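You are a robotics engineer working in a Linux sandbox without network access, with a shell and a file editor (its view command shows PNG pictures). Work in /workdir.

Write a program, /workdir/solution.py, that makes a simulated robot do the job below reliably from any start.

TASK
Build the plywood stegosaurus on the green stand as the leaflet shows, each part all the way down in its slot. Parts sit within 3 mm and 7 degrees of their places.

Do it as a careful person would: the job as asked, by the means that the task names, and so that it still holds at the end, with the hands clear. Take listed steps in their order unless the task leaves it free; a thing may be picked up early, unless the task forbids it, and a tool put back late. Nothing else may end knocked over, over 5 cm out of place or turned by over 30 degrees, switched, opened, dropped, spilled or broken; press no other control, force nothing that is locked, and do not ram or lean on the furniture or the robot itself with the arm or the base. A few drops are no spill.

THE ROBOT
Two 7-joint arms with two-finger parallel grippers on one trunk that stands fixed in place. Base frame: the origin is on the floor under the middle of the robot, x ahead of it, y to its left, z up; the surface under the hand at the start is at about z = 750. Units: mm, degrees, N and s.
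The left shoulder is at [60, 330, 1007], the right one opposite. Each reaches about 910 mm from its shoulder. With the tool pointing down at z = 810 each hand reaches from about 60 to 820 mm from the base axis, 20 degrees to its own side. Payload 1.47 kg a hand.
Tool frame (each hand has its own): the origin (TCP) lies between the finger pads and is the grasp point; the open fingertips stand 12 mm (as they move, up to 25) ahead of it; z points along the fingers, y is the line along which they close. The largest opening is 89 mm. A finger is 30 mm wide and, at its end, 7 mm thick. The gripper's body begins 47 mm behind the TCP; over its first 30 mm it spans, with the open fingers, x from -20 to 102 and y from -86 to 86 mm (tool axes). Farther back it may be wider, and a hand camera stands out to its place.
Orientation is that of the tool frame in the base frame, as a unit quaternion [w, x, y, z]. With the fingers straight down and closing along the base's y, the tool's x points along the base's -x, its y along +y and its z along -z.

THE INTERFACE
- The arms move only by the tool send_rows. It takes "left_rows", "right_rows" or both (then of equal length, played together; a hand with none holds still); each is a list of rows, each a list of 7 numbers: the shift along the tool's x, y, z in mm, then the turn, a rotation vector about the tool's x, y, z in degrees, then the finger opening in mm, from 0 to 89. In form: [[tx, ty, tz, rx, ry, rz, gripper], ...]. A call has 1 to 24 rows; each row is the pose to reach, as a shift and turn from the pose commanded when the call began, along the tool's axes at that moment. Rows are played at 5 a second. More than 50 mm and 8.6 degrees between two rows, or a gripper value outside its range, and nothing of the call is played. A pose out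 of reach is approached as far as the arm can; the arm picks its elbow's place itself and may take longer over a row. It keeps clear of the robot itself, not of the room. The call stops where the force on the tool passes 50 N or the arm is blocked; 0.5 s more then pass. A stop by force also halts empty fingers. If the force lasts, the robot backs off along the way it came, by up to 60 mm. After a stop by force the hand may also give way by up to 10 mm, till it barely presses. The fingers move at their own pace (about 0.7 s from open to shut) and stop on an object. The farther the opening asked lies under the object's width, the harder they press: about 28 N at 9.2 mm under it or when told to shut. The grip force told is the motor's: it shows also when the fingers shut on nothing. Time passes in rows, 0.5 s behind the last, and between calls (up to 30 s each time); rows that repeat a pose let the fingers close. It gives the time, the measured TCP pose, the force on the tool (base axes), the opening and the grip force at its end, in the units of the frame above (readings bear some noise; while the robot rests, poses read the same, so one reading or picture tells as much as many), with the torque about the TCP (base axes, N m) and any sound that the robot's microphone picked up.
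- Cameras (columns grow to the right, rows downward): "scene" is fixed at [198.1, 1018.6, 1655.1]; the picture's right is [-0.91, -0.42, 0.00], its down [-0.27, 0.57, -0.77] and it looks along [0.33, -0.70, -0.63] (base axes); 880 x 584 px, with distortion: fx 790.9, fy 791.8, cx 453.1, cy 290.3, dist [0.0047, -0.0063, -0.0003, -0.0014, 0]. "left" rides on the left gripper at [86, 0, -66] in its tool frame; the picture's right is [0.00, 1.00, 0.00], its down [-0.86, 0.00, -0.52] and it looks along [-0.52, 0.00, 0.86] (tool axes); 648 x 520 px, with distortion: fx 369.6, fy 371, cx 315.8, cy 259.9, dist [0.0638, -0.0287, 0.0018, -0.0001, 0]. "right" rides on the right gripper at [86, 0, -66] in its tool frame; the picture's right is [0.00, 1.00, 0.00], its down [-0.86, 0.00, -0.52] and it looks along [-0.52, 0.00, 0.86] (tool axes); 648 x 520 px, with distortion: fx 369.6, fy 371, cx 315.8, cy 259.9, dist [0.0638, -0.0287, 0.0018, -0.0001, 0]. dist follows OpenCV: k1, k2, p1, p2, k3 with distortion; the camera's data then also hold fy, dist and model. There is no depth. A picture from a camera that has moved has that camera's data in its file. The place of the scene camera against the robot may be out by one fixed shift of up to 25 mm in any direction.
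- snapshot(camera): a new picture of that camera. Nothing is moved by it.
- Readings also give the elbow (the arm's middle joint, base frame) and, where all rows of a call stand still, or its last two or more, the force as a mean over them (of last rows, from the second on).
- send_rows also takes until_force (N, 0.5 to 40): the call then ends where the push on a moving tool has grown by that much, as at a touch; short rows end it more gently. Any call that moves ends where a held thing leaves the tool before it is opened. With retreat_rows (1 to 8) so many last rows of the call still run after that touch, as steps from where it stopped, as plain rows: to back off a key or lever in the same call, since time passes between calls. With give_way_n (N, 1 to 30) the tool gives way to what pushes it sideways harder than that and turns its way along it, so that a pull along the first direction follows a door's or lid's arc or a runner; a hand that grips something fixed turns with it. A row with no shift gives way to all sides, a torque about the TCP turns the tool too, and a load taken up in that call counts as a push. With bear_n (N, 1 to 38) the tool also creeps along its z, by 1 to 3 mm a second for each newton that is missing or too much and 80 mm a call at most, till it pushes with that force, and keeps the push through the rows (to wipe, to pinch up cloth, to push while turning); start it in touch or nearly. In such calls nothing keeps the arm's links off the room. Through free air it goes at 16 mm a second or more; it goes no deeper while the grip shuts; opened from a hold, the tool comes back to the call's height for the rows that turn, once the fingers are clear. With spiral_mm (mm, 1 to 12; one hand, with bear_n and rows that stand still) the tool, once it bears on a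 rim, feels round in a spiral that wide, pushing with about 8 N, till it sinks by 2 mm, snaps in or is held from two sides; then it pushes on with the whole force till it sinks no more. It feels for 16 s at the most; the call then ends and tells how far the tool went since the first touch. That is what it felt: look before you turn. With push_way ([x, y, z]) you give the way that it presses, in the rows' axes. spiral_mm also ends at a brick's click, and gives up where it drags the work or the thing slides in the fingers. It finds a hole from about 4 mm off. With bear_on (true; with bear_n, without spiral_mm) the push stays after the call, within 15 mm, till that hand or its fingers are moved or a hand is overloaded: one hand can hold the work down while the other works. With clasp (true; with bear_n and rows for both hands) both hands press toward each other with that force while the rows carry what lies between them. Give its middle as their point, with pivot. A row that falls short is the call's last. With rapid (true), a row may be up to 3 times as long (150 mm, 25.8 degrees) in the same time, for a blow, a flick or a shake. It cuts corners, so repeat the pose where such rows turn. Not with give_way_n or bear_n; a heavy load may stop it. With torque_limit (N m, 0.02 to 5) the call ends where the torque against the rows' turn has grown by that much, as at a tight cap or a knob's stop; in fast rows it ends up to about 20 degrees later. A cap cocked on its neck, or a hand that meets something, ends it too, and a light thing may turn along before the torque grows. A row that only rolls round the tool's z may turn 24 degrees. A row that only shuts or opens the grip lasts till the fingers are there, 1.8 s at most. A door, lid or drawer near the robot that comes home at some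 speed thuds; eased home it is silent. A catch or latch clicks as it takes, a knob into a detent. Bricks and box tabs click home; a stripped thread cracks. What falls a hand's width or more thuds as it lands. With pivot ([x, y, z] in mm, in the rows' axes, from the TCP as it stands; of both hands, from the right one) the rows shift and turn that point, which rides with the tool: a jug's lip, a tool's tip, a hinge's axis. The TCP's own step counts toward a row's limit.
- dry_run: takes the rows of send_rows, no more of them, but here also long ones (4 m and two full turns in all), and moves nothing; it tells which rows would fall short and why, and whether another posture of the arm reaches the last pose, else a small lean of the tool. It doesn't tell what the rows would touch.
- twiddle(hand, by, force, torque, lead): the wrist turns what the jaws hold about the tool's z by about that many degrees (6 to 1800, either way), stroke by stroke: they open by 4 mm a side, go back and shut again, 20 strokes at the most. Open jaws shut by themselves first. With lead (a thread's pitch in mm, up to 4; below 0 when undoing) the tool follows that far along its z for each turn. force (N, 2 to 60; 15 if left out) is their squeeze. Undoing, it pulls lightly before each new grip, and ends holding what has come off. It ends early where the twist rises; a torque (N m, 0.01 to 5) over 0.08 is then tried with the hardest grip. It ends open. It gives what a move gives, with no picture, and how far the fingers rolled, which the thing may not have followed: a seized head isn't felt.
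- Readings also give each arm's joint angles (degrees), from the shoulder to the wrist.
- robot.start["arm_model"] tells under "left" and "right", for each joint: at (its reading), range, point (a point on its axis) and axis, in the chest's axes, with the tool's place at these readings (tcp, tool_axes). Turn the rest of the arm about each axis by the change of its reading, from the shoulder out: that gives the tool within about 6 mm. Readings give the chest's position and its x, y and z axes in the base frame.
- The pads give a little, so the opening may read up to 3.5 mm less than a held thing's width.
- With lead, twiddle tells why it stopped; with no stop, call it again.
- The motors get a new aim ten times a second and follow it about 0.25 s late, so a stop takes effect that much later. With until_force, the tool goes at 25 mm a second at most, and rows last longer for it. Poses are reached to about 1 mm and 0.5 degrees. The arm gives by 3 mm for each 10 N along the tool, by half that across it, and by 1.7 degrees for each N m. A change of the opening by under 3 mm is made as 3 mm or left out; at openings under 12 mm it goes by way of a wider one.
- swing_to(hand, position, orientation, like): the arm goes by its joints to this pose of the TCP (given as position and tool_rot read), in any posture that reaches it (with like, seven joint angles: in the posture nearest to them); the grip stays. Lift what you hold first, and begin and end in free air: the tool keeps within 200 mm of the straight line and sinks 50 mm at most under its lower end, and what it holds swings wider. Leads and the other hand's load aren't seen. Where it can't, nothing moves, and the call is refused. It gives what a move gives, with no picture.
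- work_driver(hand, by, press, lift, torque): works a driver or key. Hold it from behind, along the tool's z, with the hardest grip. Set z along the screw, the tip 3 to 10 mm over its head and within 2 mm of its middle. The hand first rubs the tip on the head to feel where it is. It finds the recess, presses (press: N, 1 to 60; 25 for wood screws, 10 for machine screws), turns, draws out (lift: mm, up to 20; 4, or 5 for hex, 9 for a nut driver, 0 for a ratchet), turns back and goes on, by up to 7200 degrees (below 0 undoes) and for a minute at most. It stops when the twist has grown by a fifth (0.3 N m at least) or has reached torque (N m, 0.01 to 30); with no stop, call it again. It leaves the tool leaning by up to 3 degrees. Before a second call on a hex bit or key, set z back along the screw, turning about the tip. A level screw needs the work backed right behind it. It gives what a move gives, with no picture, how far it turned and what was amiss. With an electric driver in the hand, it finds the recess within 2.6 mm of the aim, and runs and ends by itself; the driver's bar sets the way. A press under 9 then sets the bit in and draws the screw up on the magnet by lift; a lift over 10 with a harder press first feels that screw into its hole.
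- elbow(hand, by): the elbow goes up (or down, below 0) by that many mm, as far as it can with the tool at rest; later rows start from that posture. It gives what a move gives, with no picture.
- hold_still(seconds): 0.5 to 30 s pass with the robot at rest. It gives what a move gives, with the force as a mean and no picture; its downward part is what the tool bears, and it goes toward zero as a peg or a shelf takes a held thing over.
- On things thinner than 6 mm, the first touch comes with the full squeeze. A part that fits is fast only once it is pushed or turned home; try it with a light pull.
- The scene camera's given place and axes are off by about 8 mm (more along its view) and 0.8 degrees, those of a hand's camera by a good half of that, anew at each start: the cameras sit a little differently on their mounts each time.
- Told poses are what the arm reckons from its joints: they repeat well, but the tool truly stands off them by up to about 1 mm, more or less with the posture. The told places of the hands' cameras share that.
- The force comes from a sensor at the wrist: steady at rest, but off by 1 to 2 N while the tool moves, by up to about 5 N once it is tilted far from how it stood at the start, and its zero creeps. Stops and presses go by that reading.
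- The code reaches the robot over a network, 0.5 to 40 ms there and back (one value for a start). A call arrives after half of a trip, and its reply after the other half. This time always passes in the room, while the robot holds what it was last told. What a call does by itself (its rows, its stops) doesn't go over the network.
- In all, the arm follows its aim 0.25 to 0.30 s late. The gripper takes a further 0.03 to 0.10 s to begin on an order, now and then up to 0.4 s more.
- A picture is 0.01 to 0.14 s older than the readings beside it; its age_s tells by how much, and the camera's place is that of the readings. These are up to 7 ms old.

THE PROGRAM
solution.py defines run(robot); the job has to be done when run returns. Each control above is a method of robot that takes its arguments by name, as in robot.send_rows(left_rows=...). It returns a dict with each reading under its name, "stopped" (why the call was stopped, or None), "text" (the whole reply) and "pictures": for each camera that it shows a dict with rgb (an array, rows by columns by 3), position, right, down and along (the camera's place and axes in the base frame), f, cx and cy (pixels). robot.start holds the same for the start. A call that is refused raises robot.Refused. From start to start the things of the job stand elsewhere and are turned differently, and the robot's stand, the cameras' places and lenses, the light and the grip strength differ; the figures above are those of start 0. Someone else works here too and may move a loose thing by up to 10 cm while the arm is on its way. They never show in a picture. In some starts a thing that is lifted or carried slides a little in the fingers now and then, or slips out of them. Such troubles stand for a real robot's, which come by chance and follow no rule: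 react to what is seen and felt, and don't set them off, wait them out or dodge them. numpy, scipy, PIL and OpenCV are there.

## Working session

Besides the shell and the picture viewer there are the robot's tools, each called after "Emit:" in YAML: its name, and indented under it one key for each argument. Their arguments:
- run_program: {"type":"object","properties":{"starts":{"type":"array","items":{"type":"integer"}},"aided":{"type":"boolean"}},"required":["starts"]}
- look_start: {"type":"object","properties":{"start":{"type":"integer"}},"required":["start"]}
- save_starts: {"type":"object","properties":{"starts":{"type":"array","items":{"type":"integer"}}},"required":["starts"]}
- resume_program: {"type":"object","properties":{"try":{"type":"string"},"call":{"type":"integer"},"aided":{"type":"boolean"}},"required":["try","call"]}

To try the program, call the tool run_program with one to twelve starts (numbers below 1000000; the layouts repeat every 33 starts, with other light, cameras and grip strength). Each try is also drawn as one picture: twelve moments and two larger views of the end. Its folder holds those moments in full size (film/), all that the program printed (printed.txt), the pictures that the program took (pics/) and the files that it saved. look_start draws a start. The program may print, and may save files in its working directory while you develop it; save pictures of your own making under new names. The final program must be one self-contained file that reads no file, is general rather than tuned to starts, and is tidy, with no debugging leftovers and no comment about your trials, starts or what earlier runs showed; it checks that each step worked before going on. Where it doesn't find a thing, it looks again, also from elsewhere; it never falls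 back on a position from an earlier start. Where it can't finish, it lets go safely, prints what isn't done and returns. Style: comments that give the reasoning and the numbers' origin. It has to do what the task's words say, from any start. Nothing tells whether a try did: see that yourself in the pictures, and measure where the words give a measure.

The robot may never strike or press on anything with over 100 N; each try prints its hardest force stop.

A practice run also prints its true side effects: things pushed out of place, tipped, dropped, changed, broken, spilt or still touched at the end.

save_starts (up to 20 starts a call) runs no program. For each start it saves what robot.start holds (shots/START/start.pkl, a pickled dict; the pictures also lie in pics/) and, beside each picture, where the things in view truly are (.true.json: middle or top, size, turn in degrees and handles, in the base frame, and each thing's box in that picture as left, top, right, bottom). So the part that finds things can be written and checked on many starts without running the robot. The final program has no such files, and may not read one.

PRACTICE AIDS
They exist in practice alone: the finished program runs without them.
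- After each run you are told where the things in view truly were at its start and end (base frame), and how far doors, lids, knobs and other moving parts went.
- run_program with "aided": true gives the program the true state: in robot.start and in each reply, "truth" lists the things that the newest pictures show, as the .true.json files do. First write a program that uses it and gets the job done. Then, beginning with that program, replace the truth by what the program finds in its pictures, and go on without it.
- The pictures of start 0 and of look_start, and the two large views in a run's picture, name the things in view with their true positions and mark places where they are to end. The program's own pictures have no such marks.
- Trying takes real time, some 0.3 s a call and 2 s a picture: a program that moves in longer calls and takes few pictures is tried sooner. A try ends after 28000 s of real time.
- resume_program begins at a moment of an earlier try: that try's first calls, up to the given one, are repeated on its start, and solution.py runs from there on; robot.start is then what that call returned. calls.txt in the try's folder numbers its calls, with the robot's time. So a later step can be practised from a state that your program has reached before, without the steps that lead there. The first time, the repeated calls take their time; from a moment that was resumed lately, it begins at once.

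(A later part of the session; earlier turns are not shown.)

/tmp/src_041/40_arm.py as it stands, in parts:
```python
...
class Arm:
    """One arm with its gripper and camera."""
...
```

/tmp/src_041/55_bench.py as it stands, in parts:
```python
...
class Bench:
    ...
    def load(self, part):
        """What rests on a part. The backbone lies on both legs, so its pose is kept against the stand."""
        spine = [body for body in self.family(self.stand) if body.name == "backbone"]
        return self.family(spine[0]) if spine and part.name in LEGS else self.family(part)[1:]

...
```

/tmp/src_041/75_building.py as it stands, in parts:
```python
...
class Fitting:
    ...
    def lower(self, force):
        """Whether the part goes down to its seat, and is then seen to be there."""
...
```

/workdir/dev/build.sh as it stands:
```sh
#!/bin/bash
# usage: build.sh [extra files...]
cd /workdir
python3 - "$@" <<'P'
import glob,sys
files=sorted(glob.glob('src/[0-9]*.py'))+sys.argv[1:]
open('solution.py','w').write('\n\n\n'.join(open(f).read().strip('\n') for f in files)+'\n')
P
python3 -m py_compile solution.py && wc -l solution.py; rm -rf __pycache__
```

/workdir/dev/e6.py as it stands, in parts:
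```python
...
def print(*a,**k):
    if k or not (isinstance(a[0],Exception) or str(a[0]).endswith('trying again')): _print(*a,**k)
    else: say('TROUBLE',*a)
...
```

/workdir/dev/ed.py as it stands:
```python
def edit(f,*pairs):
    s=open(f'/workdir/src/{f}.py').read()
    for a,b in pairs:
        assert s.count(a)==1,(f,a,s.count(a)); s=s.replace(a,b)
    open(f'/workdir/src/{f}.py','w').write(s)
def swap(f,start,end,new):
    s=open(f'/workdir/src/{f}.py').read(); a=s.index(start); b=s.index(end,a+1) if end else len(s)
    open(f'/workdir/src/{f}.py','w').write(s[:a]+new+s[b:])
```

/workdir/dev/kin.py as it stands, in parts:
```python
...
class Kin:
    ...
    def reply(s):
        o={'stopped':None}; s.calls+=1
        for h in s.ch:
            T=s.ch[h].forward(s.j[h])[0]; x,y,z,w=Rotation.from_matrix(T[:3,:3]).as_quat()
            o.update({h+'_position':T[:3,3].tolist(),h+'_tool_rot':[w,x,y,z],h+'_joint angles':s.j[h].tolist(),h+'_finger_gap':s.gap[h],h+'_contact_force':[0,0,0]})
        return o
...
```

Emit:
run_program:
  starts: [1013,1014,1015,1016,1017,1018,1019,1020,1021,1022,1023,1036]

```text
start 1013: the program ran to its end; ended at 1699 s after 1154 calls; force stops 1, the hardest at 50 N; side effects: none; picture: runs/041_start1013/film.png
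truly, at the start (base frame, mm): model stand middle [544.0, 214.0, 760.0], turned -177.0 degrees; hind leg frame middle [722.0, 583.0, 815.0], turned 4.0 degrees; foreleg frame middle [728.0, 503.0, 808.0], turned 4.0 degrees; short rib middle [547.0, 451.0, 787.0], turned 4.0 degrees; small back plate middle [572.0, -155.0, 779.0], turned -69.0 degrees; small back plate middle [647.0, -212.0, 779.0], turned -69.0 degrees; plain rib middle [631.0, 577.0, 790.0], turned 4.0 degrees; long rib middle [725.0, 543.0, 796.0], turned 4.0 degrees; large back plate middle [601.0, -230.0, 784.0], turned -69.0 degrees; large back plate middle [665.0, -119.0, 784.0], turned -69.0 degrees; plain rib middle [730.0, 463.0, 790.0], turned 4.0 degrees; short rib middle [633.0, 537.0, 787.0], turned 4.0 degrees; small back plate middle [619.0, -137.0, 779.0], turned -69.0 degrees; small back plate middle [694.0, -194.0, 779.0], turned -69.0 degrees; wide bone ring middle [544.0, 491.0, 777.0], turned 4.0 degrees; wide bone ring middle [638.0, 457.0, 777.0], turned 4.0 degrees
truly, at the end (base frame, mm): model stand middle [447.0, 80.0, 760.0], turned -92.0 degrees; hind leg frame middle [451.0, 164.0, 817.0], turned -3.0 degrees; foreleg frame middle [444.0, -4.0, 810.0], turned -2.0 degrees; short rib middle [445.0, 25.0, 851.0], turned -2.0 degrees; small back plate middle [436.0, 137.0, 886.0], turned -91.0 degrees; small back plate middle [464.0, 136.0, 886.0], turned -94.0 degrees; plain rib middle [448.0, 108.0, 856.0], turned -3.0 degrees; long rib middle [447.0, 80.0, 853.0], turned -1.0 degrees; large back plate middle [433.0, 81.0, 894.0], turned -92.0 degrees; large back plate middle [462.0, 80.0, 894.0], turned -91.0 degrees; plain rib middle [446.0, 53.0, 853.0],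 turned -2.0 degrees; short rib middle [450.0, 137.0, 859.0], turned -2.0 degrees; small back plate middle [431.0, 25.0, 878.0], turned -91.0 degrees; small back plate middle [459.0, 24.0, 878.0], turned -93.0 degrees; wide bone ring middle [452.0, 196.0, 849.0], turned -2.0 degrees; wide bone ring middle [442.0, -33.0, 829.0], turned -3.0 degrees
The stegosaurus is built.

start 1014: the program ran to its end; ended at 1545 s after 1085 calls; force stops 1, the hardest at 50 N; side effects: none; picture: runs/041_start1014/film.png
truly, at the start (base frame, mm): model stand middle [491.0, 106.0, 760.0], turned -43.0 degrees; hind leg frame middle [666.0, 526.0, 815.0], turned 3.0 degrees; foreleg frame middle [671.0, 446.0, 808.0], turned 3.0 degrees; short rib middle [489.0, 395.0, 787.0], turned 3.0 degrees; small back plate middle [585.0, -146.0, 779.0], turned -87.0 degrees; small back plate middle [639.0, -223.0, 779.0], turned -87.0 degrees; plain rib middle [574.0, 520.0, 790.0], turned 3.0 degrees; long rib middle [669.0, 486.0, 796.0], turned 3.0 degrees; large back plate middle [589.0, -226.0, 784.0], turned -87.0 degrees; large back plate middle [685.0, -141.0, 784.0], turned -87.0 degrees; plain rib middle [673.0, 406.0, 790.0], turned 3.0 degrees; short rib middle [577.0, 481.0, 787.0], turned 3.0 degrees; small back plate middle [635.0, -143.0, 779.0], turned -87.0 degrees; small back plate middle [689.0, -221.0, 779.0], turned -87.0 degrees; wide bone ring middle [487.0, 435.0, 777.0], turned 3.0 degrees; wide bone ring middle [581.0, 401.0, 777.0], turned 3.0 degrees
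truly, at the end (base frame, mm): model stand middle [399.0, 47.0, 760.0], turned -90.0 degrees; hind leg frame middle [399.0, 131.0, 817.0], turned 0.0 degrees; foreleg frame middle [399.0, -37.0, 810.0], turned 0.0 degrees; short rib middle [399.0, -9.0, 851.0], turned 0.0 degrees; small back plate middle [385.0, 104.0, 886.0], turned -89.0 degrees; small back plate middle [412.0, 103.0, 886.0], turned -91.0 degrees; plain rib middle [399.0, 75.0, 856.0], turned 0.0 degrees; long rib middle [399.0, 47.0, 853.0], turned -2.0 degrees; large back plate middle [385.0, 48.0, 894.0], turned -90.0 degrees; large back plate middle [413.0, 47.0, 894.0], turned -92.0 degrees; plain rib middle [399.0, 19.0, 853.0], turned 0.0 degrees; short rib middle [399.0, 103.0, 859.0], turned -1.0 degrees; small back plate middle [385.0, -9.0, 878.0], turned -89.0 degrees; small back plate middle [413.0, -9.0, 878.0], turned -90.0 degrees; wide bone ring middle [399.0, 163.0, 849.0], turned 0.0 degrees; wide bone ring middle [399.0, -67.0, 829.0], turned 0.0 degrees
The stegosaurus is built.

start 1015: the program ran to its end; ended at 1611 s after 1125 calls; force stops 0; side effects: none; picture: runs/041_start1015/film.png
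truly, at the start (base frame, mm): model stand middle [510.0, 31.0, 760.0], turned 57.0 degrees; hind leg frame middle [689.0, 494.0, 815.0], turned 5.0 degrees; foreleg frame middle [696.0, 415.0, 808.0], turned 5.0 degrees; short rib middle [516.0, 359.0, 787.0], turned 5.0 degrees; small back plate middle [591.0, -211.0, 779.0], turned -86.0 degrees; small back plate middle [647.0, -287.0, 779.0], turned -86.0 degrees; plain rib middle [598.0, 486.0, 790.0], turned 5.0 degrees; long rib middle [693.0, 454.0, 796.0], turned 5.0 degrees; large back plate middle [597.0, -291.0, 784.0], turned -86.0 degrees; large back plate middle [691.0, -204.0, 784.0], turned -86.0 degrees; plain rib middle [700.0, 375.0, 790.0], turned 5.0 degrees; short rib middle [601.0, 447.0, 787.0], turned 5.0 degrees; small back plate middle [641.0, -208.0, 779.0], turned -86.0 degrees; small back plate middle [697.0, -284.0, 779.0], turned -86.0 degrees; wide bone ring middle [513.0, 399.0, 777.0], turned 5.0 degrees; wide bone ring middle [608.0, 367.0, 777.0], turned 5.0 degrees
truly, at the end (base frame, mm): model stand middle [450.0, 20.0, 760.0], turned -89.0 degrees; hind leg frame middle [449.0, 104.0, 817.0], turned 1.0 degrees; foreleg frame middle [451.0, -64.0, 810.0], turned 1.0 degrees; short rib middle [451.0, -36.0, 851.0], turned -1.0 degrees; small back plate middle [436.0, 75.0, 886.0], turned -88.0 degrees; small back plate middle [464.0, 76.0, 886.0], turned -89.0 degrees; plain rib middle [450.0, 48.0, 856.0], turned 0.0 degrees; long rib middle [450.0, 20.0, 853.0], turned 0.0 degrees; large back plate middle [436.0, 20.0, 894.0], turned -89.0 degrees; large back plate middle [464.0, 20.0, 894.0], turned -91.0 degrees; plain rib middle [451.0, -9.0, 853.0], turned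 1.0 degrees; short rib middle [450.0, 75.0, 859.0], turned 2.0 degrees; small back plate middle [437.0, -36.0, 878.0], turned -89.0 degrees; small back plate middle [465.0, -37.0, 878.0], turned -91.0 degrees; wide bone ring middle [449.0, 135.0, 849.0], turned 0.0 degrees; wide bone ring middle [451.0, -94.0, 829.0], turned 1.0 degrees
The stegosaurus is built.

start 1016: the program ran to its end; ended at 1889 s after 1298 calls; force stops 0; side effects: none; picture: runs/041_start1016/film.png
truly, at the start (base frame, mm): model stand middle [532.0, 108.0, 760.0], turned -101.0 degrees; hind leg frame middle [753.0, 473.0, 815.0], turned 2.0 degrees; foreleg frame middle [756.0, 394.0, 808.0], turned 2.0 degrees; short rib middle [574.0, 346.0, 787.0], turned 2.0 degrees; small back plate middle [610.0, -177.0, 779.0], turned -97.0 degrees; small back plate middle [650.0, -262.0, 779.0], turned -97.0 degrees; plain rib middle [661.0, 470.0, 790.0], turned 2.0 degrees; long rib middle [755.0, 433.0, 796.0], turned 2.0 degrees; large back plate middle [601.0, -256.0, 784.0], turned -97.0 degrees; large back plate middle [710.0, -189.0, 784.0], turned -97.0 degrees; plain rib middle [758.0, 354.0, 790.0], turned 2.0 degrees; short rib middle [663.0, 430.0, 787.0], turned 2.0 degrees; small back plate middle [660.0, -183.0, 779.0], turned -97.0 degrees; small back plate middle [700.0, -268.0, 779.0], turned -97.0 degrees; wide bone ring middle [573.0, 386.0, 777.0], turned 2.0 degrees; wide bone ring middle [666.0, 350.0, 777.0], turned 2.0 degrees
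truly, at the end (base frame, mm): model stand middle [443.0, 32.0, 760.0], turned -92.0 degrees; hind leg frame middle [446.0, 116.0, 817.0], turned -2.0 degrees; foreleg frame middle [439.0, -52.0, 810.0], turned -2.0 degrees; short rib middle [440.0, -24.0, 851.0], turned -3.0 degrees; small back plate middle [430.0, 89.0, 886.0], turned -92.0 degrees; small back plate middle [459.0, 87.0, 886.0], turned -92.0 degrees; plain rib middle [444.0, 60.0, 856.0], turned -2.0 degrees; long rib middle [442.0, 32.0, 853.0], turned -2.0 degrees; large back plate middle [428.0, 33.0, 894.0], turned -92.0 degrees; large back plate middle [456.0, 31.0, 894.0], turned -92.0 degrees; plain rib middle [442.0, 4.0, 853.0], turned -2.0 degrees; short rib middle [445.0, 88.0, 859.0], turned -3.0 degrees; small back plate middle [426.0, -24.0, 878.0], turned -93.0 degrees; small back plate middle [454.0, -25.0, 878.0], turned -93.0 degrees; wide bone ring middle [447.0, 148.0, 849.0], turned -2.0 degrees; wide bone ring middle [438.0, -82.0, 829.0], turned -2.0 degrees
the plain rib slipped out of the fingers; trying again
the small plate slipped out of the fingers; trying again
the small plate slipped out of the fingers; trying again
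The stegosaurus is built.

start 1017: the program ran to its end; ended at 1740 s after 1151 calls; force stops 1, the hardest at 50 N; side effects: none; picture: runs/041_start1017/film.png
truly, at the start (base frame, mm): model stand middle [536.0, 72.0, 760.0], turned 123.0 degrees; hind leg frame middle [736.0, 528.0, 815.0], turned -3.0 degrees; foreleg frame middle [732.0, 449.0, 808.0], turned -3.0 degrees; short rib middle [546.0, 418.0, 787.0], turned -3.0 degrees; small back plate middle [624.0, -131.0, 779.0], turned -89.0 degrees; small back plate middle [676.0, -210.0, 779.0], turned -89.0 degrees; plain rib middle [644.0, 533.0, 790.0], turned -3.0 degrees; long rib middle [734.0, 489.0, 796.0], turned -3.0 degrees; large back plate middle [626.0, -211.0, 784.0], turned -89.0 degrees; large back plate middle [724.0, -128.0, 784.0], turned -89.0 degrees; plain rib middle [730.0, 409.0, 790.0], turned -3.0 degrees; short rib middle [642.0, 493.0, 787.0], turned -3.0 degrees; small back plate middle [674.0, -130.0, 779.0], turned -89.0 degrees; small back plate middle [726.0, -208.0, 779.0], turned -89.0 degrees; wide bone ring middle [548.0, 458.0, 777.0], turned -3.0 degrees; wide bone ring middle [638.0, 414.0, 777.0], turned -3.0 degrees
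truly, at the end (base frame, mm): model stand middle [457.0, 25.0, 760.0], turned -89.0 degrees; hind leg frame middle [455.0, 109.0, 817.0], turned 1.0 degrees; foreleg frame middle [458.0, -59.0, 810.0], turned 1.0 degrees; short rib middle [458.0, -31.0, 851.0], turned 1.0 degrees; small back plate middle [442.0, 81.0, 886.0], turned -89.0 degrees; small back plate middle [470.0, 81.0, 886.0], turned -89.0 degrees; plain rib middle [457.0, 53.0, 856.0], turned 1.0 degrees; long rib middle [457.0, 25.0, 853.0], turned 1.0 degrees; large back plate middle [443.0, 25.0, 894.0], turned -89.0 degrees; large back plate middle [471.0, 25.0, 894.0], turned -89.0 degrees; plain rib middle [457.0, -3.0, 853.0], turned 1.0 degrees; short rib middle [456.0, 81.0, 859.0], turned 1.0 degrees; small back plate middle [444.0, -31.0, 878.0], turned -89.0 degrees; small back plate middle [472.0, -31.0, 878.0], turned -89.0 degrees; wide bone ring middle [455.0, 141.0, 849.0], turned 1.0 degrees; wide bone ring middle [459.0, -89.0, 829.0], turned 1.0 degrees
The stegosaurus is built.

start 1018: the program ran to its end; ended at 1605 s after 1087 calls; force stops 0; side effects: none; picture: runs/041_start1018/film.png
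truly, at the start (base frame, mm): model stand middle [622.0, 125.0, 760.0], turned -87.0 degrees; hind leg frame middle [760.0, 544.0, 815.0], turned 3.0 degrees; foreleg frame middle [764.0, 464.0, 808.0], turned 3.0 degrees; short rib middle [582.0, 415.0, 787.0], turned 3.0 degrees; small back plate middle [686.0, -147.0, 779.0], turned -101.0 degrees; small back plate middle [721.0, -235.0, 779.0], turned -101.0 degrees; plain rib middle [668.0, 539.0, 790.0], turned 3.0 degrees; long rib middle [762.0, 504.0, 796.0], turned 3.0 degrees; large back plate middle [672.0, -226.0, 784.0], turned -101.0 degrees; large back plate middle [785.0, -166.0, 784.0], turned -101.0 degrees; plain rib middle [766.0, 424.0, 790.0], turned 3.0 degrees; short rib middle [670.0, 499.0, 787.0], turned 3.0 degrees; small back plate middle [736.0, -157.0, 779.0], turned -101.0 degrees; small back plate middle [770.0, -244.0, 779.0], turned -101.0 degrees; wide bone ring middle [580.0, 455.0, 777.0], turned 3.0 degrees; wide bone ring middle [674.0, 419.0, 777.0], turned 3.0 degrees
truly, at the end (base frame, mm): model stand middle [441.0, 6.0, 760.0], turned -89.0 degrees; hind leg frame middle [439.0, 91.0, 817.0], turned 1.0 degrees; foreleg frame middle [443.0, -78.0, 810.0], turned 1.0 degrees; short rib middle [443.0, -50.0, 851.0], turned 1.0 degrees; small back plate middle [426.0, 62.0, 886.0], turned -88.0 degrees; small back plate middle [454.0, 63.0, 886.0], turned -89.0 degrees; plain rib middle [440.0, 35.0, 856.0], turned 1.0 degrees; long rib middle [441.0, 7.0, 853.0], turned 2.0 degrees; large back plate middle [428.0, 7.0, 894.0], turned -88.0 degrees; large back plate middle [456.0, 7.0, 894.0], turned -89.0 degrees; plain rib middle [442.0, -22.0, 853.0], turned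 1.0 degrees; short rib middle [440.0, 62.0, 859.0], turned 2.0 degrees; small back plate middle [429.0, -50.0, 878.0], turned -89.0 degrees; small back plate middle [457.0, -49.0, 878.0], turned -89.0 degrees; wide bone ring middle [438.0, 122.0, 849.0], turned 1.0 degrees; wide bone ring middle [444.0, -107.0, 829.0], turned 1.0 degrees
The stegosaurus is built.

start 1019: the program ran to its end; ended at 1582 s after 1093 calls; force stops 0; side effects: none; picture: runs/041_start1019/film.png
truly, at the start (base frame, mm): model stand middle [596.0, 157.0, 760.0], turned -7.0 degrees; hind leg frame middle [774.0, 529.0, 815.0], turned 1.0 degrees; foreleg frame middle [775.0, 449.0, 808.0], turned 1.0 degrees; short rib middle [591.0, 407.0, 787.0], turned 1.0 degrees; small back plate middle [607.0, -184.0, 779.0], turned -80.0 degrees; small back plate middle [669.0, -255.0, 779.0], turned -80.0 degrees; plain rib middle [682.0, 528.0, 790.0], turned 1.0 degrees; long rib middle [774.0, 489.0, 796.0], turned 1.0 degrees; large back plate middle [620.0, -263.0, 784.0], turned -80.0 degrees; large back plate middle [705.0, -167.0, 784.0], turned -80.0 degrees; plain rib middle [775.0, 409.0, 790.0], turned 1.0 degrees; short rib middle [682.0, 488.0, 787.0], turned 1.0 degrees; small back plate middle [656.0, -176.0, 779.0], turned -80.0 degrees; small back plate middle [719.0, -246.0, 779.0], turned -80.0 degrees; wide bone ring middle [591.0, 447.0, 777.0], turned 1.0 degrees; wide bone ring middle [683.0, 408.0, 777.0], turned 1.0 degrees
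truly, at the end (base frame, mm): model stand middle [429.0, 33.0, 760.0], turned -90.0 degrees; hind leg frame middle [430.0, 117.0, 817.0], turned 0.0 degrees; foreleg frame middle [429.0, -52.0, 810.0], turned 0.0 degrees; short rib middle [429.0, -23.0, 851.0], turned -2.0 degrees; small back plate middle [416.0, 89.0, 886.0], turned -90.0 degrees; small back plate middle [444.0, 88.0, 886.0], turned -91.0 degrees; plain rib middle [429.0, 60.0, 856.0], turned 0.0 degrees; long rib middle [429.0, 33.0, 853.0], turned -1.0 degrees; large back plate middle [415.0, 33.0, 894.0], turned -91.0 degrees; large back plate middle [443.0, 32.0, 894.0], turned -91.0 degrees; plain rib middle [429.0, 4.0, 853.0], turned 0.0 degrees; short rib middle [430.0, 89.0, 859.0], turned -1.0 degrees; small back plate middle [415.0, -23.0, 878.0], turned -91.0 degrees; small back plate middle [443.0, -24.0, 878.0], turned -92.0 degrees; wide bone ring middle [430.0, 149.0, 849.0], turned 0.0 degrees; wide bone ring middle [428.0, -81.0, 829.0], turned 0.0 degrees
The stegosaurus is built.

start 1020: the program ran to its end; ended at 2189 s after 1444 calls; force stops 0; side effects: none; picture: runs/041_start1020/film.png
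truly, at the start (base frame, mm): model stand middle [495.0, 71.0, 760.0], turned 2.0 degrees; hind leg frame middle [731.0, 465.0, 815.0], turned -3.0 degrees; foreleg frame middle [727.0, 385.0, 808.0], turned -3.0 degrees; short rib middle [541.0, 355.0, 787.0], turned -3.0 degrees; small back plate middle [568.0, -246.0, 779.0], turned -100.0 degrees; small back plate middle [604.0, -333.0, 779.0], turned -100.0 degrees; plain rib middle [639.0, 470.0, 790.0], turned -3.0 degrees; long rib middle [729.0, 425.0, 796.0], turned -3.0 degrees; large back plate middle [555.0, -325.0, 784.0], turned -100.0 degrees; large back plate middle [667.0, -263.0, 784.0], turned -100.0 degrees; plain rib middle [725.0, 345.0, 790.0], turned -3.0 degrees; short rib middle [637.0, 430.0, 787.0], turned -3.0 degrees; small back plate middle [618.0, -254.0, 779.0], turned -100.0 degrees; small back plate middle [653.0, -341.0, 779.0], turned -100.0 degrees; wide bone ring middle [543.0, 395.0, 777.0], turned -3.0 degrees; wide bone ring middle [633.0, 350.0, 777.0], turned -3.0 degrees
truly, at the end (base frame, mm): model stand middle [450.0, 30.0, 760.0], turned -91.0 degrees; hind leg frame middle [450.0, 114.0, 817.0], turned -1.0 degrees; foreleg frame middle [449.0, -54.0, 810.0], turned 179.0 degrees; short rib middle [450.0, -26.0, 851.0], turned -1.0 degrees; small back plate middle [436.0, 87.0, 886.0], turned -91.0 degrees; small back plate middle [464.0, 85.0, 886.0], turned -94.0 degrees; plain rib middle [450.0, 58.0, 856.0], turned 0.0 degrees; long rib middle [450.0, 30.0, 853.0], turned -1.0 degrees; large back plate middle [436.0, 30.0, 894.0], turned -91.0 degrees; large back plate middle [464.0, 29.0, 894.0], turned -91.0 degrees; plain rib middle [449.0, 2.0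, 853.0], turned -1.0 degrees; short rib middle [450.0, 86.0, 859.0], turned -4.0 degrees; small back plate middle [436.0, -26.0, 878.0], turned -91.0 degrees; small back plate middle [464.0, -26.0, 878.0], turned -91.0 degrees; wide bone ring middle [451.0, 146.0, 849.0], turned -1.0 degrees; wide bone ring middle [449.0, -84.0, 829.0], turned 0.0 degrees
the foreleg slipped out of the fingers; trying again
the narrow ring slipped out of the fingers; trying again
the fingers missed the narrow ring; trying again
the narrow ring can't be handed over as it is held; trying again
the small plate slipped out of the fingers; trying again
the skull has slid too far in the fingers; trying again
the skull has slid too far in the fingers; trying again
The stegosaurus is built.

start 1021: the program ran to its end; ended at 2237 s after 1480 calls; force stops 0; side effects: none; picture: runs/041_start1021/film.png
truly, at the start (base frame, mm): model stand middle [531.0, 99.0, 760.0], turned 168.0 degrees; hind leg frame middle [767.0, 474.0, 815.0], turned -5.0 degrees; foreleg frame middle [760.0, 394.0, 808.0], turned -5.0 degrees; short rib middle [573.0, 369.0, 787.0], turned -5.0 degrees; small back plate middle [644.0, -202.0, 779.0], turned -90.0 degrees; small back plate middle [694.0, -281.0, 779.0], turned -90.0 degrees; plain rib middle [675.0, 481.0, 790.0], turned -5.0 degrees; long rib middle [763.0, 434.0, 796.0], turned -5.0 degrees; large back plate middle [644.0, -282.0, 784.0], turned -90.0 degrees; large back plate middle [744.0, -201.0, 784.0], turned -90.0 degrees; plain rib middle [757.0, 354.0, 790.0], turned -5.0 degrees; short rib middle [672.0, 442.0, 787.0], turned -5.0 degrees; small back plate middle [694.0, -201.0, 779.0], turned -90.0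 degrees; small back plate middle [744.0, -281.0, 779.0], turned -90.0 degrees; wide bone ring middle [577.0, 409.0, 777.0], turned -5.0 degrees; wide bone ring middle [665.0, 362.0, 777.0], turned -5.0 degrees
truly, at the end (base frame, mm): model stand middle [433.0, 32.0, 760.0], turned -94.0 degrees; hind leg frame middle [439.0, 116.0, 817.0], turned -4.0 degrees; foreleg frame middle [426.0, -52.0, 810.0], turned -4.0 degrees; short rib middle [429.0, -24.0, 851.0], turned -3.0 degrees; small back plate middle [423.0, 88.0, 886.0], turned -92.0 degrees; small back plate middle [451.0, 87.0, 886.0], turned -95.0 degrees; plain rib middle [435.0, 60.0, 856.0], turned -5.0 degrees; long rib middle [433.0, 32.0, 853.0], turned -5.0 degrees; large back plate middle [419.0, 33.0, 894.0], turned 85.0 degrees; large back plate middle [447.0, 31.0, 894.0], turned -94.0 degrees; plain rib middle [431.0, 4.0, 853.0], turned -4.0 degrees; short rib middle [437.0, 88.0, 859.0], turned -2.0 degrees; small back plate middle [415.0, -23.0, 878.0], turned -93.0 degrees; small back plate middle [443.0, -25.0, 878.0], turned 85.0 degrees; wide bone ring middle [442.0, 147.0, 849.0], turned -5.0 degrees; wide bone ring middle [424.0, -82.0, 829.0], turned -5.0 degrees
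the long rib has slid too far in the fingers; trying again
the long rib can't be handed over as it is held; trying again
the wide ring slipped out of the fingers; trying again
the fingers missed the wide ring; trying again
the large plate slipped out of the fingers; trying again
the small plate slipped out of the fingers; trying again
The stegosaurus is built.

start 1022: the program ran to its end; ended at 1600 s after 1097 calls; force stops 0; side effects: none; picture: runs/041_start1022/film.png
truly, at the start (base frame, mm): model stand middle [549.0, 27.0, 760.0], turned 16.0 degrees; hind leg frame middle [734.0, 471.0, 815.0], turned -6.0 degrees; foreleg frame middle [726.0, 391.0, 808.0], turned -6.0 degrees; short rib middle [538.0, 371.0, 787.0], turned -6.0 degrees; small back plate middle [592.0, -198.0, 779.0], turned -83.0 degrees; small back plate middle [652.0, -271.0, 779.0], turned -83.0 degrees; plain rib middle [643.0, 481.0, 790.0], turned -6.0 degrees; long rib middle [730.0, 431.0, 796.0], turned -6.0 degrees; large back plate middle [603.0, -277.0, 784.0], turned -83.0 degrees; large back plate middle [691.0, -185.0, 784.0], turned -83.0 degrees; plain rib middle [721.0, 352.0, 790.0], turned -6.0 degrees; short rib middle [638.0, 441.0, 787.0], turned -6.0 degrees; small back plate middle [642.0, -192.0, 779.0], turned -83.0 degrees; small back plate middle [702.0, -264.0, 779.0], turned -83.0 degrees; wide bone ring middle [543.0, 411.0, 777.0], turned -6.0 degrees; wide bone ring middle [630.0, 362.0, 777.0], turned -6.0 degrees
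truly, at the end (base frame, mm): model stand middle [436.0, 21.0, 760.0], turned -90.0 degrees; hind leg frame middle [437.0, 105.0, 817.0], turned 0.0 degrees; foreleg frame middle [437.0, -63.0, 810.0], turned 0.0 degrees; short rib middle [437.0, -35.0, 851.0], turned 1.0 degrees; small back plate middle [423.0, 77.0, 886.0], turned -91.0 degrees; small back plate middle [451.0, 77.0, 886.0], turned -90.0 degrees; plain rib middle [437.0, 49.0, 856.0], turned 0.0 degrees; long rib middle [437.0, 22.0, 853.0], turned -2.0 degrees; large back plate middle [423.0, 22.0, 894.0], turned -90.0 degrees; large back plate middle [451.0, 21.0, 894.0], turned -93.0 degrees; plain rib middle [437.0, -7.0, 853.0], turned 0.0 degrees; short rib middle [437.0, 77.0, 859.0], turned 0.0 degrees; small back plate middle [423.0, -35.0, 878.0], turned -90.0 degrees; small back plate middle [451.0, -35.0, 878.0], turned -90.0 degrees; wide bone ring middle [437.0, 138.0, 849.0], turned 0.0 degrees; wide bone ring middle [437.0, -92.0, 829.0], turned 0.0 degrees
The stegosaurus is built.

start 1023: the program ran to its end; ended at 1590 s after 1092 calls; force stops 0; side effects: none; picture: runs/041_start1023/film.png
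truly, at the start (base frame, mm): model stand middle [561.0, 109.0, 760.0], turned -54.0 degrees; hind leg frame middle [769.0, 478.0, 815.0], turned -3.0 degrees; foreleg frame middle [765.0, 398.0, 808.0], turned -3.0 degrees; short rib middle [579.0, 368.0, 787.0], turned -3.0 degrees; small back plate middle [588.0, -224.0, 779.0], turned -98.0 degrees; small back plate middle [627.0, -310.0, 779.0], turned -98.0 degrees; plain rib middle [678.0, 483.0, 790.0], turned -3.0 degrees; long rib middle [767.0, 438.0, 796.0], turned -3.0 degrees; large back plate middle [577.0, -304.0, 784.0], turned -98.0 degrees; large back plate middle [687.0, -238.0, 784.0], turned -98.0 degrees; plain rib middle [762.0, 358.0, 790.0], turned -3.0 degrees; short rib middle [675.0, 443.0, 787.0], turned -3.0 degrees; small back plate middle [638.0, -231.0, 779.0], turned -98.0 degrees; small back plate middle [676.0, -317.0, 779.0], turned -98.0 degrees; wide bone ring middle [581.0, 408.0, 777.0], turned -3.0 degrees; wide bone ring middle [671.0, 363.0, 777.0], turned -3.0 degrees
truly, at the end (base frame, mm): model stand middle [443.0, 28.0, 760.0], turned -93.0 degrees; hind leg frame middle [447.0, 112.0, 817.0], turned -3.0 degrees; foreleg frame middle [438.0, -56.0, 810.0], turned -3.0 degrees; short rib middle [440.0, -28.0, 851.0], turned -3.0 degrees; small back plate middle [432.0, 84.0, 886.0], turned -93.0 degrees; small back plate middle [460.0, 83.0, 886.0], turned -92.0 degrees; plain rib middle [444.0, 56.0, 856.0], turned -3.0 degrees; long rib middle [443.0, 28.0, 853.0], turned -3.0 degrees; large back plate middle [429.0, 29.0, 894.0], turned -93.0 degrees; large back plate middle [457.0, 27.0, 894.0], turned -93.0 degrees; plain rib middle [441.0, 0.0, 853.0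], turned -3.0 degrees; short rib middle [446.0, 83.0, 859.0], turned -3.0 degrees; small back plate middle [426.0, -28.0, 878.0], turned -93.0 degrees; small back plate middle [454.0, -29.0, 878.0], turned -93.0 degrees; wide bone ring middle [449.0, 144.0, 849.0], turned -3.0 degrees; wide bone ring middle [437.0, -86.0, 829.0], turned -3.0 degrees
The stegosaurus is built.

start 1036: the program ran to its end; ended at 1583 s after 1092 calls; force stops 0; side effects: none; picture: runs/041_start1036/film.png
truly, at the start (base frame, mm): model stand middle [487.0, 70.0, 760.0], turned -173.0 degrees; hind leg frame middle [698.0, 473.0, 815.0], turned 1.0 degrees; foreleg frame middle [700.0, 393.0, 808.0], turned 1.0 degrees; short rib middle [517.0, 349.0, 787.0], turned 1.0 degrees; small back plate middle [592.0, -253.0, 779.0], turned -85.0 degrees; small back plate middle [648.0, -329.0, 779.0], turned -85.0 degrees; plain rib middle [606.0, 471.0, 790.0], turned 1.0 degrees; long rib middle [699.0, 433.0, 796.0], turned 1.0 degrees; large back plate middle [599.0, -333.0, 784.0], turned -85.0 degrees; large back plate middle [692.0, -245.0, 784.0], turned -85.0 degrees; plain rib middle [701.0, 353.0, 790.0], turned 1.0 degrees; short rib middle [607.0, 431.0, 787.0], turned 1.0 degrees; small back plate middle [642.0, -249.0, 779.0], turned -85.0 degrees; small back plate middle [698.0, -325.0, 779.0], turned -85.0 degrees; wide bone ring middle [516.0, 389.0, 777.0], turned 1.0 degrees; wide bone ring middle [609.0, 351.0, 777.0], turned 1.0 degrees
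truly, at the end (base frame, mm): model stand middle [447.0, 41.0, 760.0], turned -95.0 degrees; hind leg frame middle [454.0, 125.0, 817.0], turned -5.0 degrees; foreleg frame middle [440.0, -43.0, 810.0], turned -5.0 degrees; short rib middle [442.0, -15.0, 851.0], turned -5.0 degrees; small back plate middle [438.0, 99.0, 886.0], turned -95.0 degrees; small back plate middle [466.0, 95.0, 886.0], turned -97.0 degrees; plain rib middle [449.0, 69.0, 856.0], turned -5.0 degrees; long rib middle [447.0, 41.0, 853.0], turned -5.0 degrees; large back plate middle [433.0, 42.0, 894.0], turned -94.0 degrees; large back plate middle [461.0, 40.0, 894.0], turned -95.0 degrees; plain rib middle [444.0, 13.0, 853.0], turned -5.0 degrees; short rib middle [452.0, 97.0, 859.0], turned -7.0 degrees; small back plate middle [428.0, -14.0, 878.0], turned -95.0 degrees; small back plate middle [456.0, -16.0, 878.0], turned -95.0 degrees; wide bone ring middle [457.0, 156.0, 849.0], turned -5.0 degrees; wide bone ring middle [437.0, -73.0, 829.0], turned -5.0 degrees
The stegosaurus is built.
```

```bash
cd /workdir; for s in 1013 1014 1017; do echo == $s; ls runs/041_start$s; awk 'NF>4' runs/041_start$s/calls.txt | head; grep -i -n "stop\|force" runs/041_start$s/calls.txt | head -5; done; head -c 900 runs/041_start1013/pics/005_left.json
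```

```text
== 1013
calls.txt
film
film.png
pics
printed.txt
solution.py
== 1014
calls.txt
film
film.png
pics
printed.txt
solution.py
== 1017
calls.txt
film
film.png
pics
printed.txt
solution.py
{"position": [605.1, 379.2, 1179.9], "right": [-0.0018, -1.0, 0.0013], "down": [-0.9993, 0.0018, -0.0369], "along": [0.0369, -0.0013, -0.9994], "f": 369.6, "cx": 315.8, "cy": 259.9, "fy": 371.0, "dist": [0.0638, -0.0287, 0.0018, -0.0001, 0], "model": "radial", "age_s": 0.129}
```

```bash
cd /workdir && sed -n '/    def read/,$p' src/40_arm.py; cat src/60_stand.py | sed -n '/^def push/,$p;'
```

```text
    def read(self, reply):
        """Take in the readings. Fingers that have shut further than on plywood have lost their part."""
        w, *vector = reply[self.side + "_tool_rot"]
        self.pose = shift(*reply[self.side + "_position"])
        self.pose[:3, :3] = Rotation.from_quat([*vector, w]).as_matrix()
        self.tool.local = self.pose
        self.joints = np.array(reply[self.side + "_joint angles"], float)
        self.gap = reply[self.side + "_finger_gap"]
        self.stopped = reply.get("stopped")
        if self.held and self.gap < 1.0:
            part = self.let_go()
            raise Failed(f"the {part.name} slipped out of the fingers")

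    def hold(self, part, grip):
        self.held, part.parent, part.local = part, self.tool, inverse(grip)

    def let_go(self):
        """The held part stays behind where it is now, on nothing known."""
        part, self.held = self.held, None
        part.put(part.pose)
        return part

    def reserve(self, *poses):
        """Stay where you are, with room to go to these poses."""
        stations = [(pose, self.chain.solve(pose, self.joints)) for pose in poses]
        self.reserved = [(self.pose, self.joints)] + [each for each in stations if each[1] is not None]

    def play(self, poses, **options):
        """Play these poses as rows. They count from the measured pose, so errors don't add up."""
        for first in range(0, len(poses), ROWS_PER_CALL):
            back = inverse(self.pose)
            rows = [[*map(float, to_step(back @ pose)), float(self.opening)]
                    for pose in poses[first:first + ROWS_PER_CALL]]
            self.read(self.robot.send_rows(**{self.side + "_rows": rows}, **options))
            if self.stopped or distance(self.pose, poses[first + len(rows) - 1])[0] > 8:
                return False
        return True

    def move(self, *corners, speed=200.0, **options):
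        """Go straight from corner to corner, at this speed in mm/s."""
        poses, reach = [], speed / ROWS_PER_SECOND
        for a, b in zip([self.pose, *corners], corners):
            if not np.allclose(a, b):
                poses += between(a, b, reach, min(7.5, reach / 2))
        return self.play(poses, **options)

    def set_fingers(self, opening):
        if opening != self.opening:
            self.opening = opening
            self.play([self.pose])

    def swing(self, pose, joints):
        """Go by the joints. The robot refuses a wide swing, so that is made in two halves."""
        x, y, z, w = Rotation.from_matrix(pose[:3, :3]).as_quat()
        try:
            self.read(self.robot.swing_to(hand=self.side, position=pose[:3, 3].tolist(),
                                          orientation=[w, x, y, z], like=joints.tolist()))
        except self.robot.Refused:
            half = (self.joints + joints) / 2
            return (np.abs(joints - half).max() > 8 and self.swing(self.chain.forward(half)[0], half)
                    and self.swing(pose, joints))
        return not self.stopped

    def look(self):
        """A picture, once the arm has come to rest."""
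        self.read(self.robot.hold_still(seconds=0.5))
        picture = self.robot.snapshot(camera=self.side)["pictures"][self.side]
        view = View(picture, self.pose, self.mount)
        view.hands = [self.shape(view.tool, own=True), self.other.shape(Body("tool", local=self.other.pose))]
        return view

    def shape(self, tool, own=False):
        """The hand as a body, 1 mm too large all round: nothing is measured next to its image."""
        boxes = hand_boxes(self.gap)[1 if own else 0:] + (-1, 1, -1, 1, -1, 1)
        return Body("hand", [box(*sides, "hand") for sides in boxes], tool)

    def aimed(self, target, away, bearing, elevation, roll=0.0):
        """The tool's pose that puts the camera so far from the target, and so high in that bearing."""
        camera = (shift(*target) @ turn(z=bearing) @ turn(y=90 - elevation) @ shift(z=away)
                  @ turn(x=180) @ turn(z=roll - 90))
        return camera @ inverse(self.mount.local)
def pushed(motion, length):
    """Where the stand gets to, in its own frame, after that many mm."""
    angle = motion[2] * length
    chord = length * np.sinc(angle / 360)
    return turn(z=angle / 2) @ shift(*(motion[:2] * chord)) @ turn(z=angle / 2)


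def stand_room(pose, dots):
    """The distance from the stand's rim (a box with corners of radius 30) to the nearest dot."""
    out = np.maximum(np.abs(carry(inverse(pose), dots)[:, :2]) - (105, 25), 0)
    return np.linalg.norm(out, axis=1).min() - 30


def work_place(dots):
    """The free place nearest to the best one, with room round it for head and tail too."""
    def demerit(offset):
        pose = shift(WORK_X + offset[0], WORK_Y + offset[1], TABLE) @ turn(z=WORK_HEADING)
        room = min(stand_room(pose @ shift(x), dots) for x in (-100, 0, 40))
        return np.hypot(*offset) + 10 * max(40 - room, 0), pose
    return min(map(demerit, itertools.product(range(-60, 61, 20), range(-60, 101, 20))),
               key=lambda result: result[0])[1]


def plan_push(bench, stand, goal, others):
    """The first push of a short series that takes the stand to the goal: the arm and its poses.

    A best-first search; a push is checked only when its turn comes, as checking is the slow part.
    """
    dots = np.vstack([carry(body.pose, body.dots) for body in others])
    dots = dots[dots[:, 2] < TABLE + 60]
    spaces = [Space(arm, others).opened(WIDE_OPEN) for arm in bench.arms.values()]
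    rim = bench.stand.slabs[0].corners()
    pushes = list(itertools.product(stand_pushes(), (12, 25, 50, 90, 140, 200)))

    def remaining(pose):
        return (np.linalg.norm(pose[:2, 3] - goal[:2, 3])
                + 2.5 * abs(wrap(heading(pose) - heading(goal))))

    def carry_out(pose, hand, motion, length):
        """The arm that can make this push, with its poses; or None."""
        way = [pose @ pushed(motion, mm) for mm in np.linspace(0, length, length // 25 + 2)]
        # Neither other things nor the table's edge may come too near, or nearer than they are.
        rooms = np.array([(stand_room(at, dots) - 10, carry(at, rim)[:, 0].min() - NEAREST_X) for at in way])
        if (rooms < np.minimum(rooms[0] - 2, 0)).any():
            return None
        nearer = sorted(spaces, key=lambda space: np.linalg.norm(space.arm.chain.shoulder - (pose @ hand)[:3, 3]))
        for space, half in itertools.product(nearer, (0, 180)):
            poses = [at @ turn(z=half) for at in [pose @ hand @ shift(x=RUN_UP)] + [at @ hand for at in way]]
            joints = None
            for at in [shift(z=60) @ poses[0]] + poses:
                joints = space.arm.chain.solve(at, joints) if space.to_things(at) > 3.5 else None
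                if joints is None:
                    break
            else:
                return space.arm, poses
        return None

    queue, seen, order = [(0, 0, 0, stand, None, None)], set(), itertools.count(1)
    while queue and len(seen) < 600:
        _, _, spent, pose, push, first = heapq.heappop(queue)
        after = pose @ pushed(push[0][1], push[1]) if push else pose
        cell = (*np.rint(after[:2, 3] / 15), round(heading(after) / 5))
        step = cell not in seen and (push is None or carry_out(pose, *push[0], push[1]))
        if not step:
            continue
        seen.add(cell)
        first = first or (push and step)
        if push and remaining(after) < 18:
            return first
        for (hand, motion), length in pushes:
            cost = spent + 45 + remaining(after @ pushed(motion, length))
            heapq.heappush(queue, (cost, next(order), spent + 45, after, ((hand, motion), length), first))
    return None


def sight_stand(bench, arms, slack):
    """Look where the stand is now, with the first of these arms that gets a view of it."""
    rim = carry(bench.stand.pose, [(x, y, 20) for x, y in bench.stand.slabs[0].outline])
    choices = [(away, bearing, elevation, 180) for away, elevation in ((330, 70), (400, 80))
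               for bearing in (0, 60, -60, 120, -120)]
    views = (bench.look_at(arm, rim, choices) for arm in arms)
    return bench.check(bench.stand, next(filter(None, views), None), slack)


def bring_stand(bench):
    """Push, look and plan anew, till the stand is within 22 mm and 6 degrees of the work place."""
    stand = bench.stand
    for _ in range(20):
        others = [body for body in bench.obstacles if stand not in body.lineage()]
        goal = work_place(np.vstack([carry(body.pose, body.dots) for body in others]))
        apart, askew = distance(stand.pose, goal)
        if apart < 22 and askew < 6:
            return
        push = plan_push(bench, stand.pose, goal, others)
        if push is None:
            break
        arm, poses = push
        bench.go(arm.other, resting_pose(arm.other))
        bench.go(arm, shift(z=60) @ poses[0])
        # The hand rises as it pushes: pads that bear down on the stand's side wedge it to the table.
        if arm.move(poses[0], until_force=8):
            rises = np.linspace(0, 8, len(poses) - 1)
            arm.move(*(shift(z=rise) @ pose for rise, pose in zip(rises, poses[1:])), until_force=30)
            reached = arm.pose @ inverse(poses[1]) @ stand.pose
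            stand.put(shift(*reached[:2, 3], TABLE) @ turn(z=heading(reached)))
            arm.move(arm.pose @ inverse(poses[1]) @ poses[0])
        arm.move(shift(z=60) @ arm.pose)
        sight_stand(bench, (arm, arm.other), slack=10)
    if apart > 100 or askew > 20:
        raise Failed("the stand can't be brought into reach of both hands")
```

```bash
cd /workdir && cat > dev/e12.py <<'E'
# ---- dev: tell of force stops and of high forces
_rd=Arm.read
def _read(s,reply):
    import sys
    f=np.linalg.norm(reply.get(s.side+'_contact_force',[0,0,0])); st=reply.get('stopped')
    if REC and (f>20 or st and '50 N' in st or st and 'force' in st.lower() and 'grown' not in st.lower() and 'touch' not in st.lower()):
        fr=sys._getframe(1); ch=[]
        while fr and len(ch)<6: ch.append(f'{fr.f_code.co_name}:{fr.f_lineno}'); fr=fr.f_back
        say('FORCE',s.side,reply[s.side+'_contact_force'],reply[s.side+'_position'],st,ch)
    return _rd(s,reply)
Arm.read=_read
E
python3 - <<'E'
import pickle,glob,collections,re,numpy as np
C=collections.Counter(); big=[]
for f in sorted(glob.glob('/workdir/runs/03[2-9]*/rec.pkl')+glob.glob('/workdir/runs/040*/rec.pkl')):
    st,log=pickle.load(open(f,'rb'))
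    for i,(n,kw,o) in enumerate(log):
        if isinstance(o,dict) and 'left_position' in o:
            if o.get('stopped'): C[re.sub(r'[-\d.]+','#',o['stopped'])[:90]]+=1
            for s in ('left','right'):
                F=np.linalg.norm(o[s+'_contact_force'])
                if F>22 and n=='send_rows': big.append((f.split('/')[-2],i+1,s[0],len(kw.get(s+'_rows',[])),kw.get('until_force'),o[s+'_contact_force'],o[s+'_position'],o[s+'_finger_gap']))
for k,v in C.most_common(): print(v,k)
print(len(big))
for b in big[:60]: print(*b)
E
```

```text
186 stopped in row # (left hand): the force on the tool changed by as much as was asked; the c
54 stopped in row # (right hand): the force on the tool changed by as much as was asked; the 
23 stopped in row # (left hand): the held thing left the tool; the commanded pose is now the 
6 stopped in row # (right hand): the held thing left the tool; the commanded pose is now the
2 stopped in row # (left hand): the force on the tool passed its limit at # N (the readings 
1 stopped (left hand): the held thing left the tool; the commanded pose is now the measured 
2
033_start7 563 l 5 None [8.1, 4.4, 26.8] [561.6, 138.0, 812.5] 88.1
033_start7 591 l 5 None [7.1, 3.7, 26.8] [560.2, 137.9, 811.7] 88.4
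```

```bash
cd /workdir && sed -i "s/if REC and (f>20 or .*/if REC and (f>20 or st and 'limit' in st):/" dev/e12.py && dev/build.sh dev/harness.py dev/dump.py dev/e6.py dev/e12.py
```

```text
2796 solution.py
```

Emit:
run_program:
  starts: [1013,1014,1017]

```text
start 1013: the program ran to its end; ended at 1661 s after 1150 calls; force stops 0; side effects: none; picture: runs/042_start1013/film.png
truly, at the start (base frame, mm): model stand middle [544.0, 214.0, 760.0], turned -177.0 degrees; hind leg frame middle [722.0, 583.0, 815.0], turned 4.0 degrees; foreleg frame middle [728.0, 503.0, 808.0], turned 4.0 degrees; short rib middle [547.0, 451.0, 787.0], turned 4.0 degrees; small back plate middle [572.0, -155.0, 779.0], turned -69.0 degrees; small back plate middle [647.0, -212.0, 779.0], turned -69.0 degrees; plain rib middle [631.0, 577.0, 790.0], turned 4.0 degrees; long rib middle [725.0, 543.0, 796.0], turned 4.0 degrees; large back plate middle [601.0, -230.0, 784.0], turned -69.0 degrees; large back plate middle [665.0, -119.0, 784.0], turned -69.0 degrees; plain rib middle [730.0, 463.0, 790.0], turned 4.0 degrees; short rib middle [633.0, 537.0, 787.0], turned 4.0 degrees; small back plate middle [619.0, -137.0, 779.0], turned -69.0 degrees; small back plate middle [694.0, -194.0, 779.0], turned -69.0 degrees; wide bone ring middle [544.0, 491.0, 777.0], turned 4.0 degrees; wide bone ring middle [638.0, 457.0, 777.0], turned 4.0 degrees
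truly, at the end (base frame, mm): model stand middle [446.0, 69.0, 760.0], turned -92.0 degrees; hind leg frame middle [449.0, 153.0, 817.0], turned -2.0 degrees; foreleg frame middle [443.0, -15.0, 810.0], turned -2.0 degrees; short rib middle [444.0, 13.0, 851.0], turned -1.0 degrees; small back plate middle [433.0, 126.0, 886.0], turned -93.0 degrees; small back plate middle [462.0, 124.0, 886.0], turned -91.0 degrees; plain rib middle [447.0, 97.0, 856.0], turned -2.0 degrees; long rib middle [446.0, 69.0, 853.0], turned 0.0 degrees; large back plate middle [431.0, 69.0, 894.0], turned -91.0 degrees; large back plate middle [460.0, 69.0, 894.0], turned -92.0 degrees; plain rib middle [445.0, 41.0, 853.0], turned -1.0 degrees; short rib middle [447.0, 125.0, 859.0], turned -3.0 degrees; small back plate middle [430.0, 13.0, 878.0], turned -92.0 degrees; small back plate middle [458.0, 13.0, 878.0], turned -91.0 degrees; wide bone ring middle [449.0, 185.0, 849.0], turned -1.0 degrees; wide bone ring middle [442.0, -45.0, 829.0], turned -2.0 degrees
The stegosaurus is built.
real 1910 cpu 316

start 1014: the program ran to its end; ended at 1501 s after 1077 calls; force stops 0; side effects: none; picture: runs/042_start1014/film.png
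truly, at the start (base frame, mm): model stand middle [491.0, 106.0, 760.0], turned -43.0 degrees; hind leg frame middle [666.0, 526.0, 815.0], turned 3.0 degrees; foreleg frame middle [671.0, 446.0, 808.0], turned 3.0 degrees; short rib middle [489.0, 395.0, 787.0], turned 3.0 degrees; small back plate middle [585.0, -146.0, 779.0], turned -87.0 degrees; small back plate middle [639.0, -223.0, 779.0], turned -87.0 degrees; plain rib middle [574.0, 520.0, 790.0], turned 3.0 degrees; long rib middle [669.0, 486.0, 796.0], turned 3.0 degrees; large back plate middle [589.0, -226.0, 784.0], turned -87.0 degrees; large back plate middle [685.0, -141.0, 784.0], turned -87.0 degrees; plain rib middle [673.0, 406.0, 790.0], turned 3.0 degrees; short rib middle [577.0, 481.0, 787.0], turned 3.0 degrees; small back plate middle [635.0, -143.0, 779.0], turned -87.0 degrees; small back plate middle [689.0, -221.0, 779.0], turned -87.0 degrees; wide bone ring middle [487.0, 435.0, 777.0], turned 3.0 degrees; wide bone ring middle [581.0, 401.0, 777.0], turned 3.0 degrees
truly, at the end (base frame, mm): model stand middle [392.0, 48.0, 760.0], turned -89.0 degrees; hind leg frame middle [391.0, 131.0, 817.0], turned 0.0 degrees; foreleg frame middle [393.0, -36.0, 810.0], turned 1.0 degrees; short rib middle [393.0, -9.0, 851.0], turned 2.0 degrees; small back plate middle [378.0, 104.0, 886.0], turned -89.0 degrees; small back plate middle [406.0, 104.0, 886.0], turned -90.0 degrees; plain rib middle [391.0, 75.0, 856.0], turned 1.0 degrees; long rib middle [392.0, 48.0, 853.0], turned -1.0 degrees; large back plate middle [378.0, 48.0, 894.0], turned -88.0 degrees; large back plate middle [406.0, 47.0, 894.0], turned -92.0 degrees; plain rib middle [393.0, 19.0, 853.0], turned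 1.0 degrees; short rib middle [391.0, 104.0, 859.0], turned 1.0 degrees; small back plate middle [379.0, -9.0, 878.0], turned -90.0 degrees; small back plate middle [407.0, -8.0, 878.0], turned -88.0 degrees; wide bone ring middle [390.0, 163.0, 849.0], turned 1.0 degrees; wide bone ring middle [393.0, -66.0, 829.0], turned 1.0 degrees
The stegosaurus is built.
real 1724 cpu 296

start 1017: the program ran to its end; ended at 1799 s after 1190 calls; force stops 0; side effects: none; picture: runs/042_start1017/film.png
truly, at the start (base frame, mm): model stand middle [536.0, 72.0, 760.0], turned 123.0 degrees; hind leg frame middle [736.0, 528.0, 815.0], turned -3.0 degrees; foreleg frame middle [732.0, 449.0, 808.0], turned -3.0 degrees; short rib middle [546.0, 418.0, 787.0], turned -3.0 degrees; small back plate middle [624.0, -131.0, 779.0], turned -89.0 degrees; small back plate middle [676.0, -210.0, 779.0], turned -89.0 degrees; plain rib middle [644.0, 533.0, 790.0], turned -3.0 degrees; long rib middle [734.0, 489.0, 796.0], turned -3.0 degrees; large back plate middle [626.0, -211.0, 784.0], turned -89.0 degrees; large back plate middle [724.0, -128.0, 784.0], turned -89.0 degrees; plain rib middle [730.0, 409.0, 790.0], turned -3.0 degrees; short rib middle [642.0, 493.0, 787.0], turned -3.0 degrees; small back plate middle [674.0, -130.0, 779.0], turned -89.0 degrees; small back plate middle [726.0, -208.0, 779.0], turned -89.0 degrees; wide bone ring middle [548.0, 458.0, 777.0], turned -3.0 degrees; wide bone ring middle [638.0, 414.0, 777.0], turned -3.0 degrees
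truly, at the end (base frame, mm): model stand middle [459.0, 30.0, 760.0], turned -89.0 degrees; hind leg frame middle [457.0, 114.0, 817.0], turned 1.0 degrees; foreleg frame middle [460.0, -54.0, 810.0], turned 1.0 degrees; short rib middle [460.0, -26.0, 851.0], turned 1.0 degrees; small back plate middle [444.0, 86.0, 886.0], turned -89.0 degrees; small back plate middle [472.0, 86.0, 886.0], turned -90.0 degrees; plain rib middle [458.0, 58.0, 856.0], turned 1.0 degrees; long rib middle [459.0, 30.0, 853.0], turned 1.0 degrees; large back plate middle [445.0, 29.0, 894.0], turned -89.0 degrees; large back plate middle [473.0, 30.0, 894.0], turned -89.0 degrees; plain rib middle [459.0, 2.0, 853.0], turned 1.0 degrees; short rib middle [458.0, 86.0, 859.0], turned 0.0 degrees; small back plate middle [446.0, -26.0, 878.0], turned -88.0 degrees; small back plate middle [474.0, -26.0, 878.0], turned -90.0 degrees; wide bone ring middle [457.0, 146.0, 849.0], turned 1.0 degrees; wide bone ring middle [461.0, -85.0, 829.0], turned 1.0 degrees
The stegosaurus is built.
real 2004 cpu 353
```

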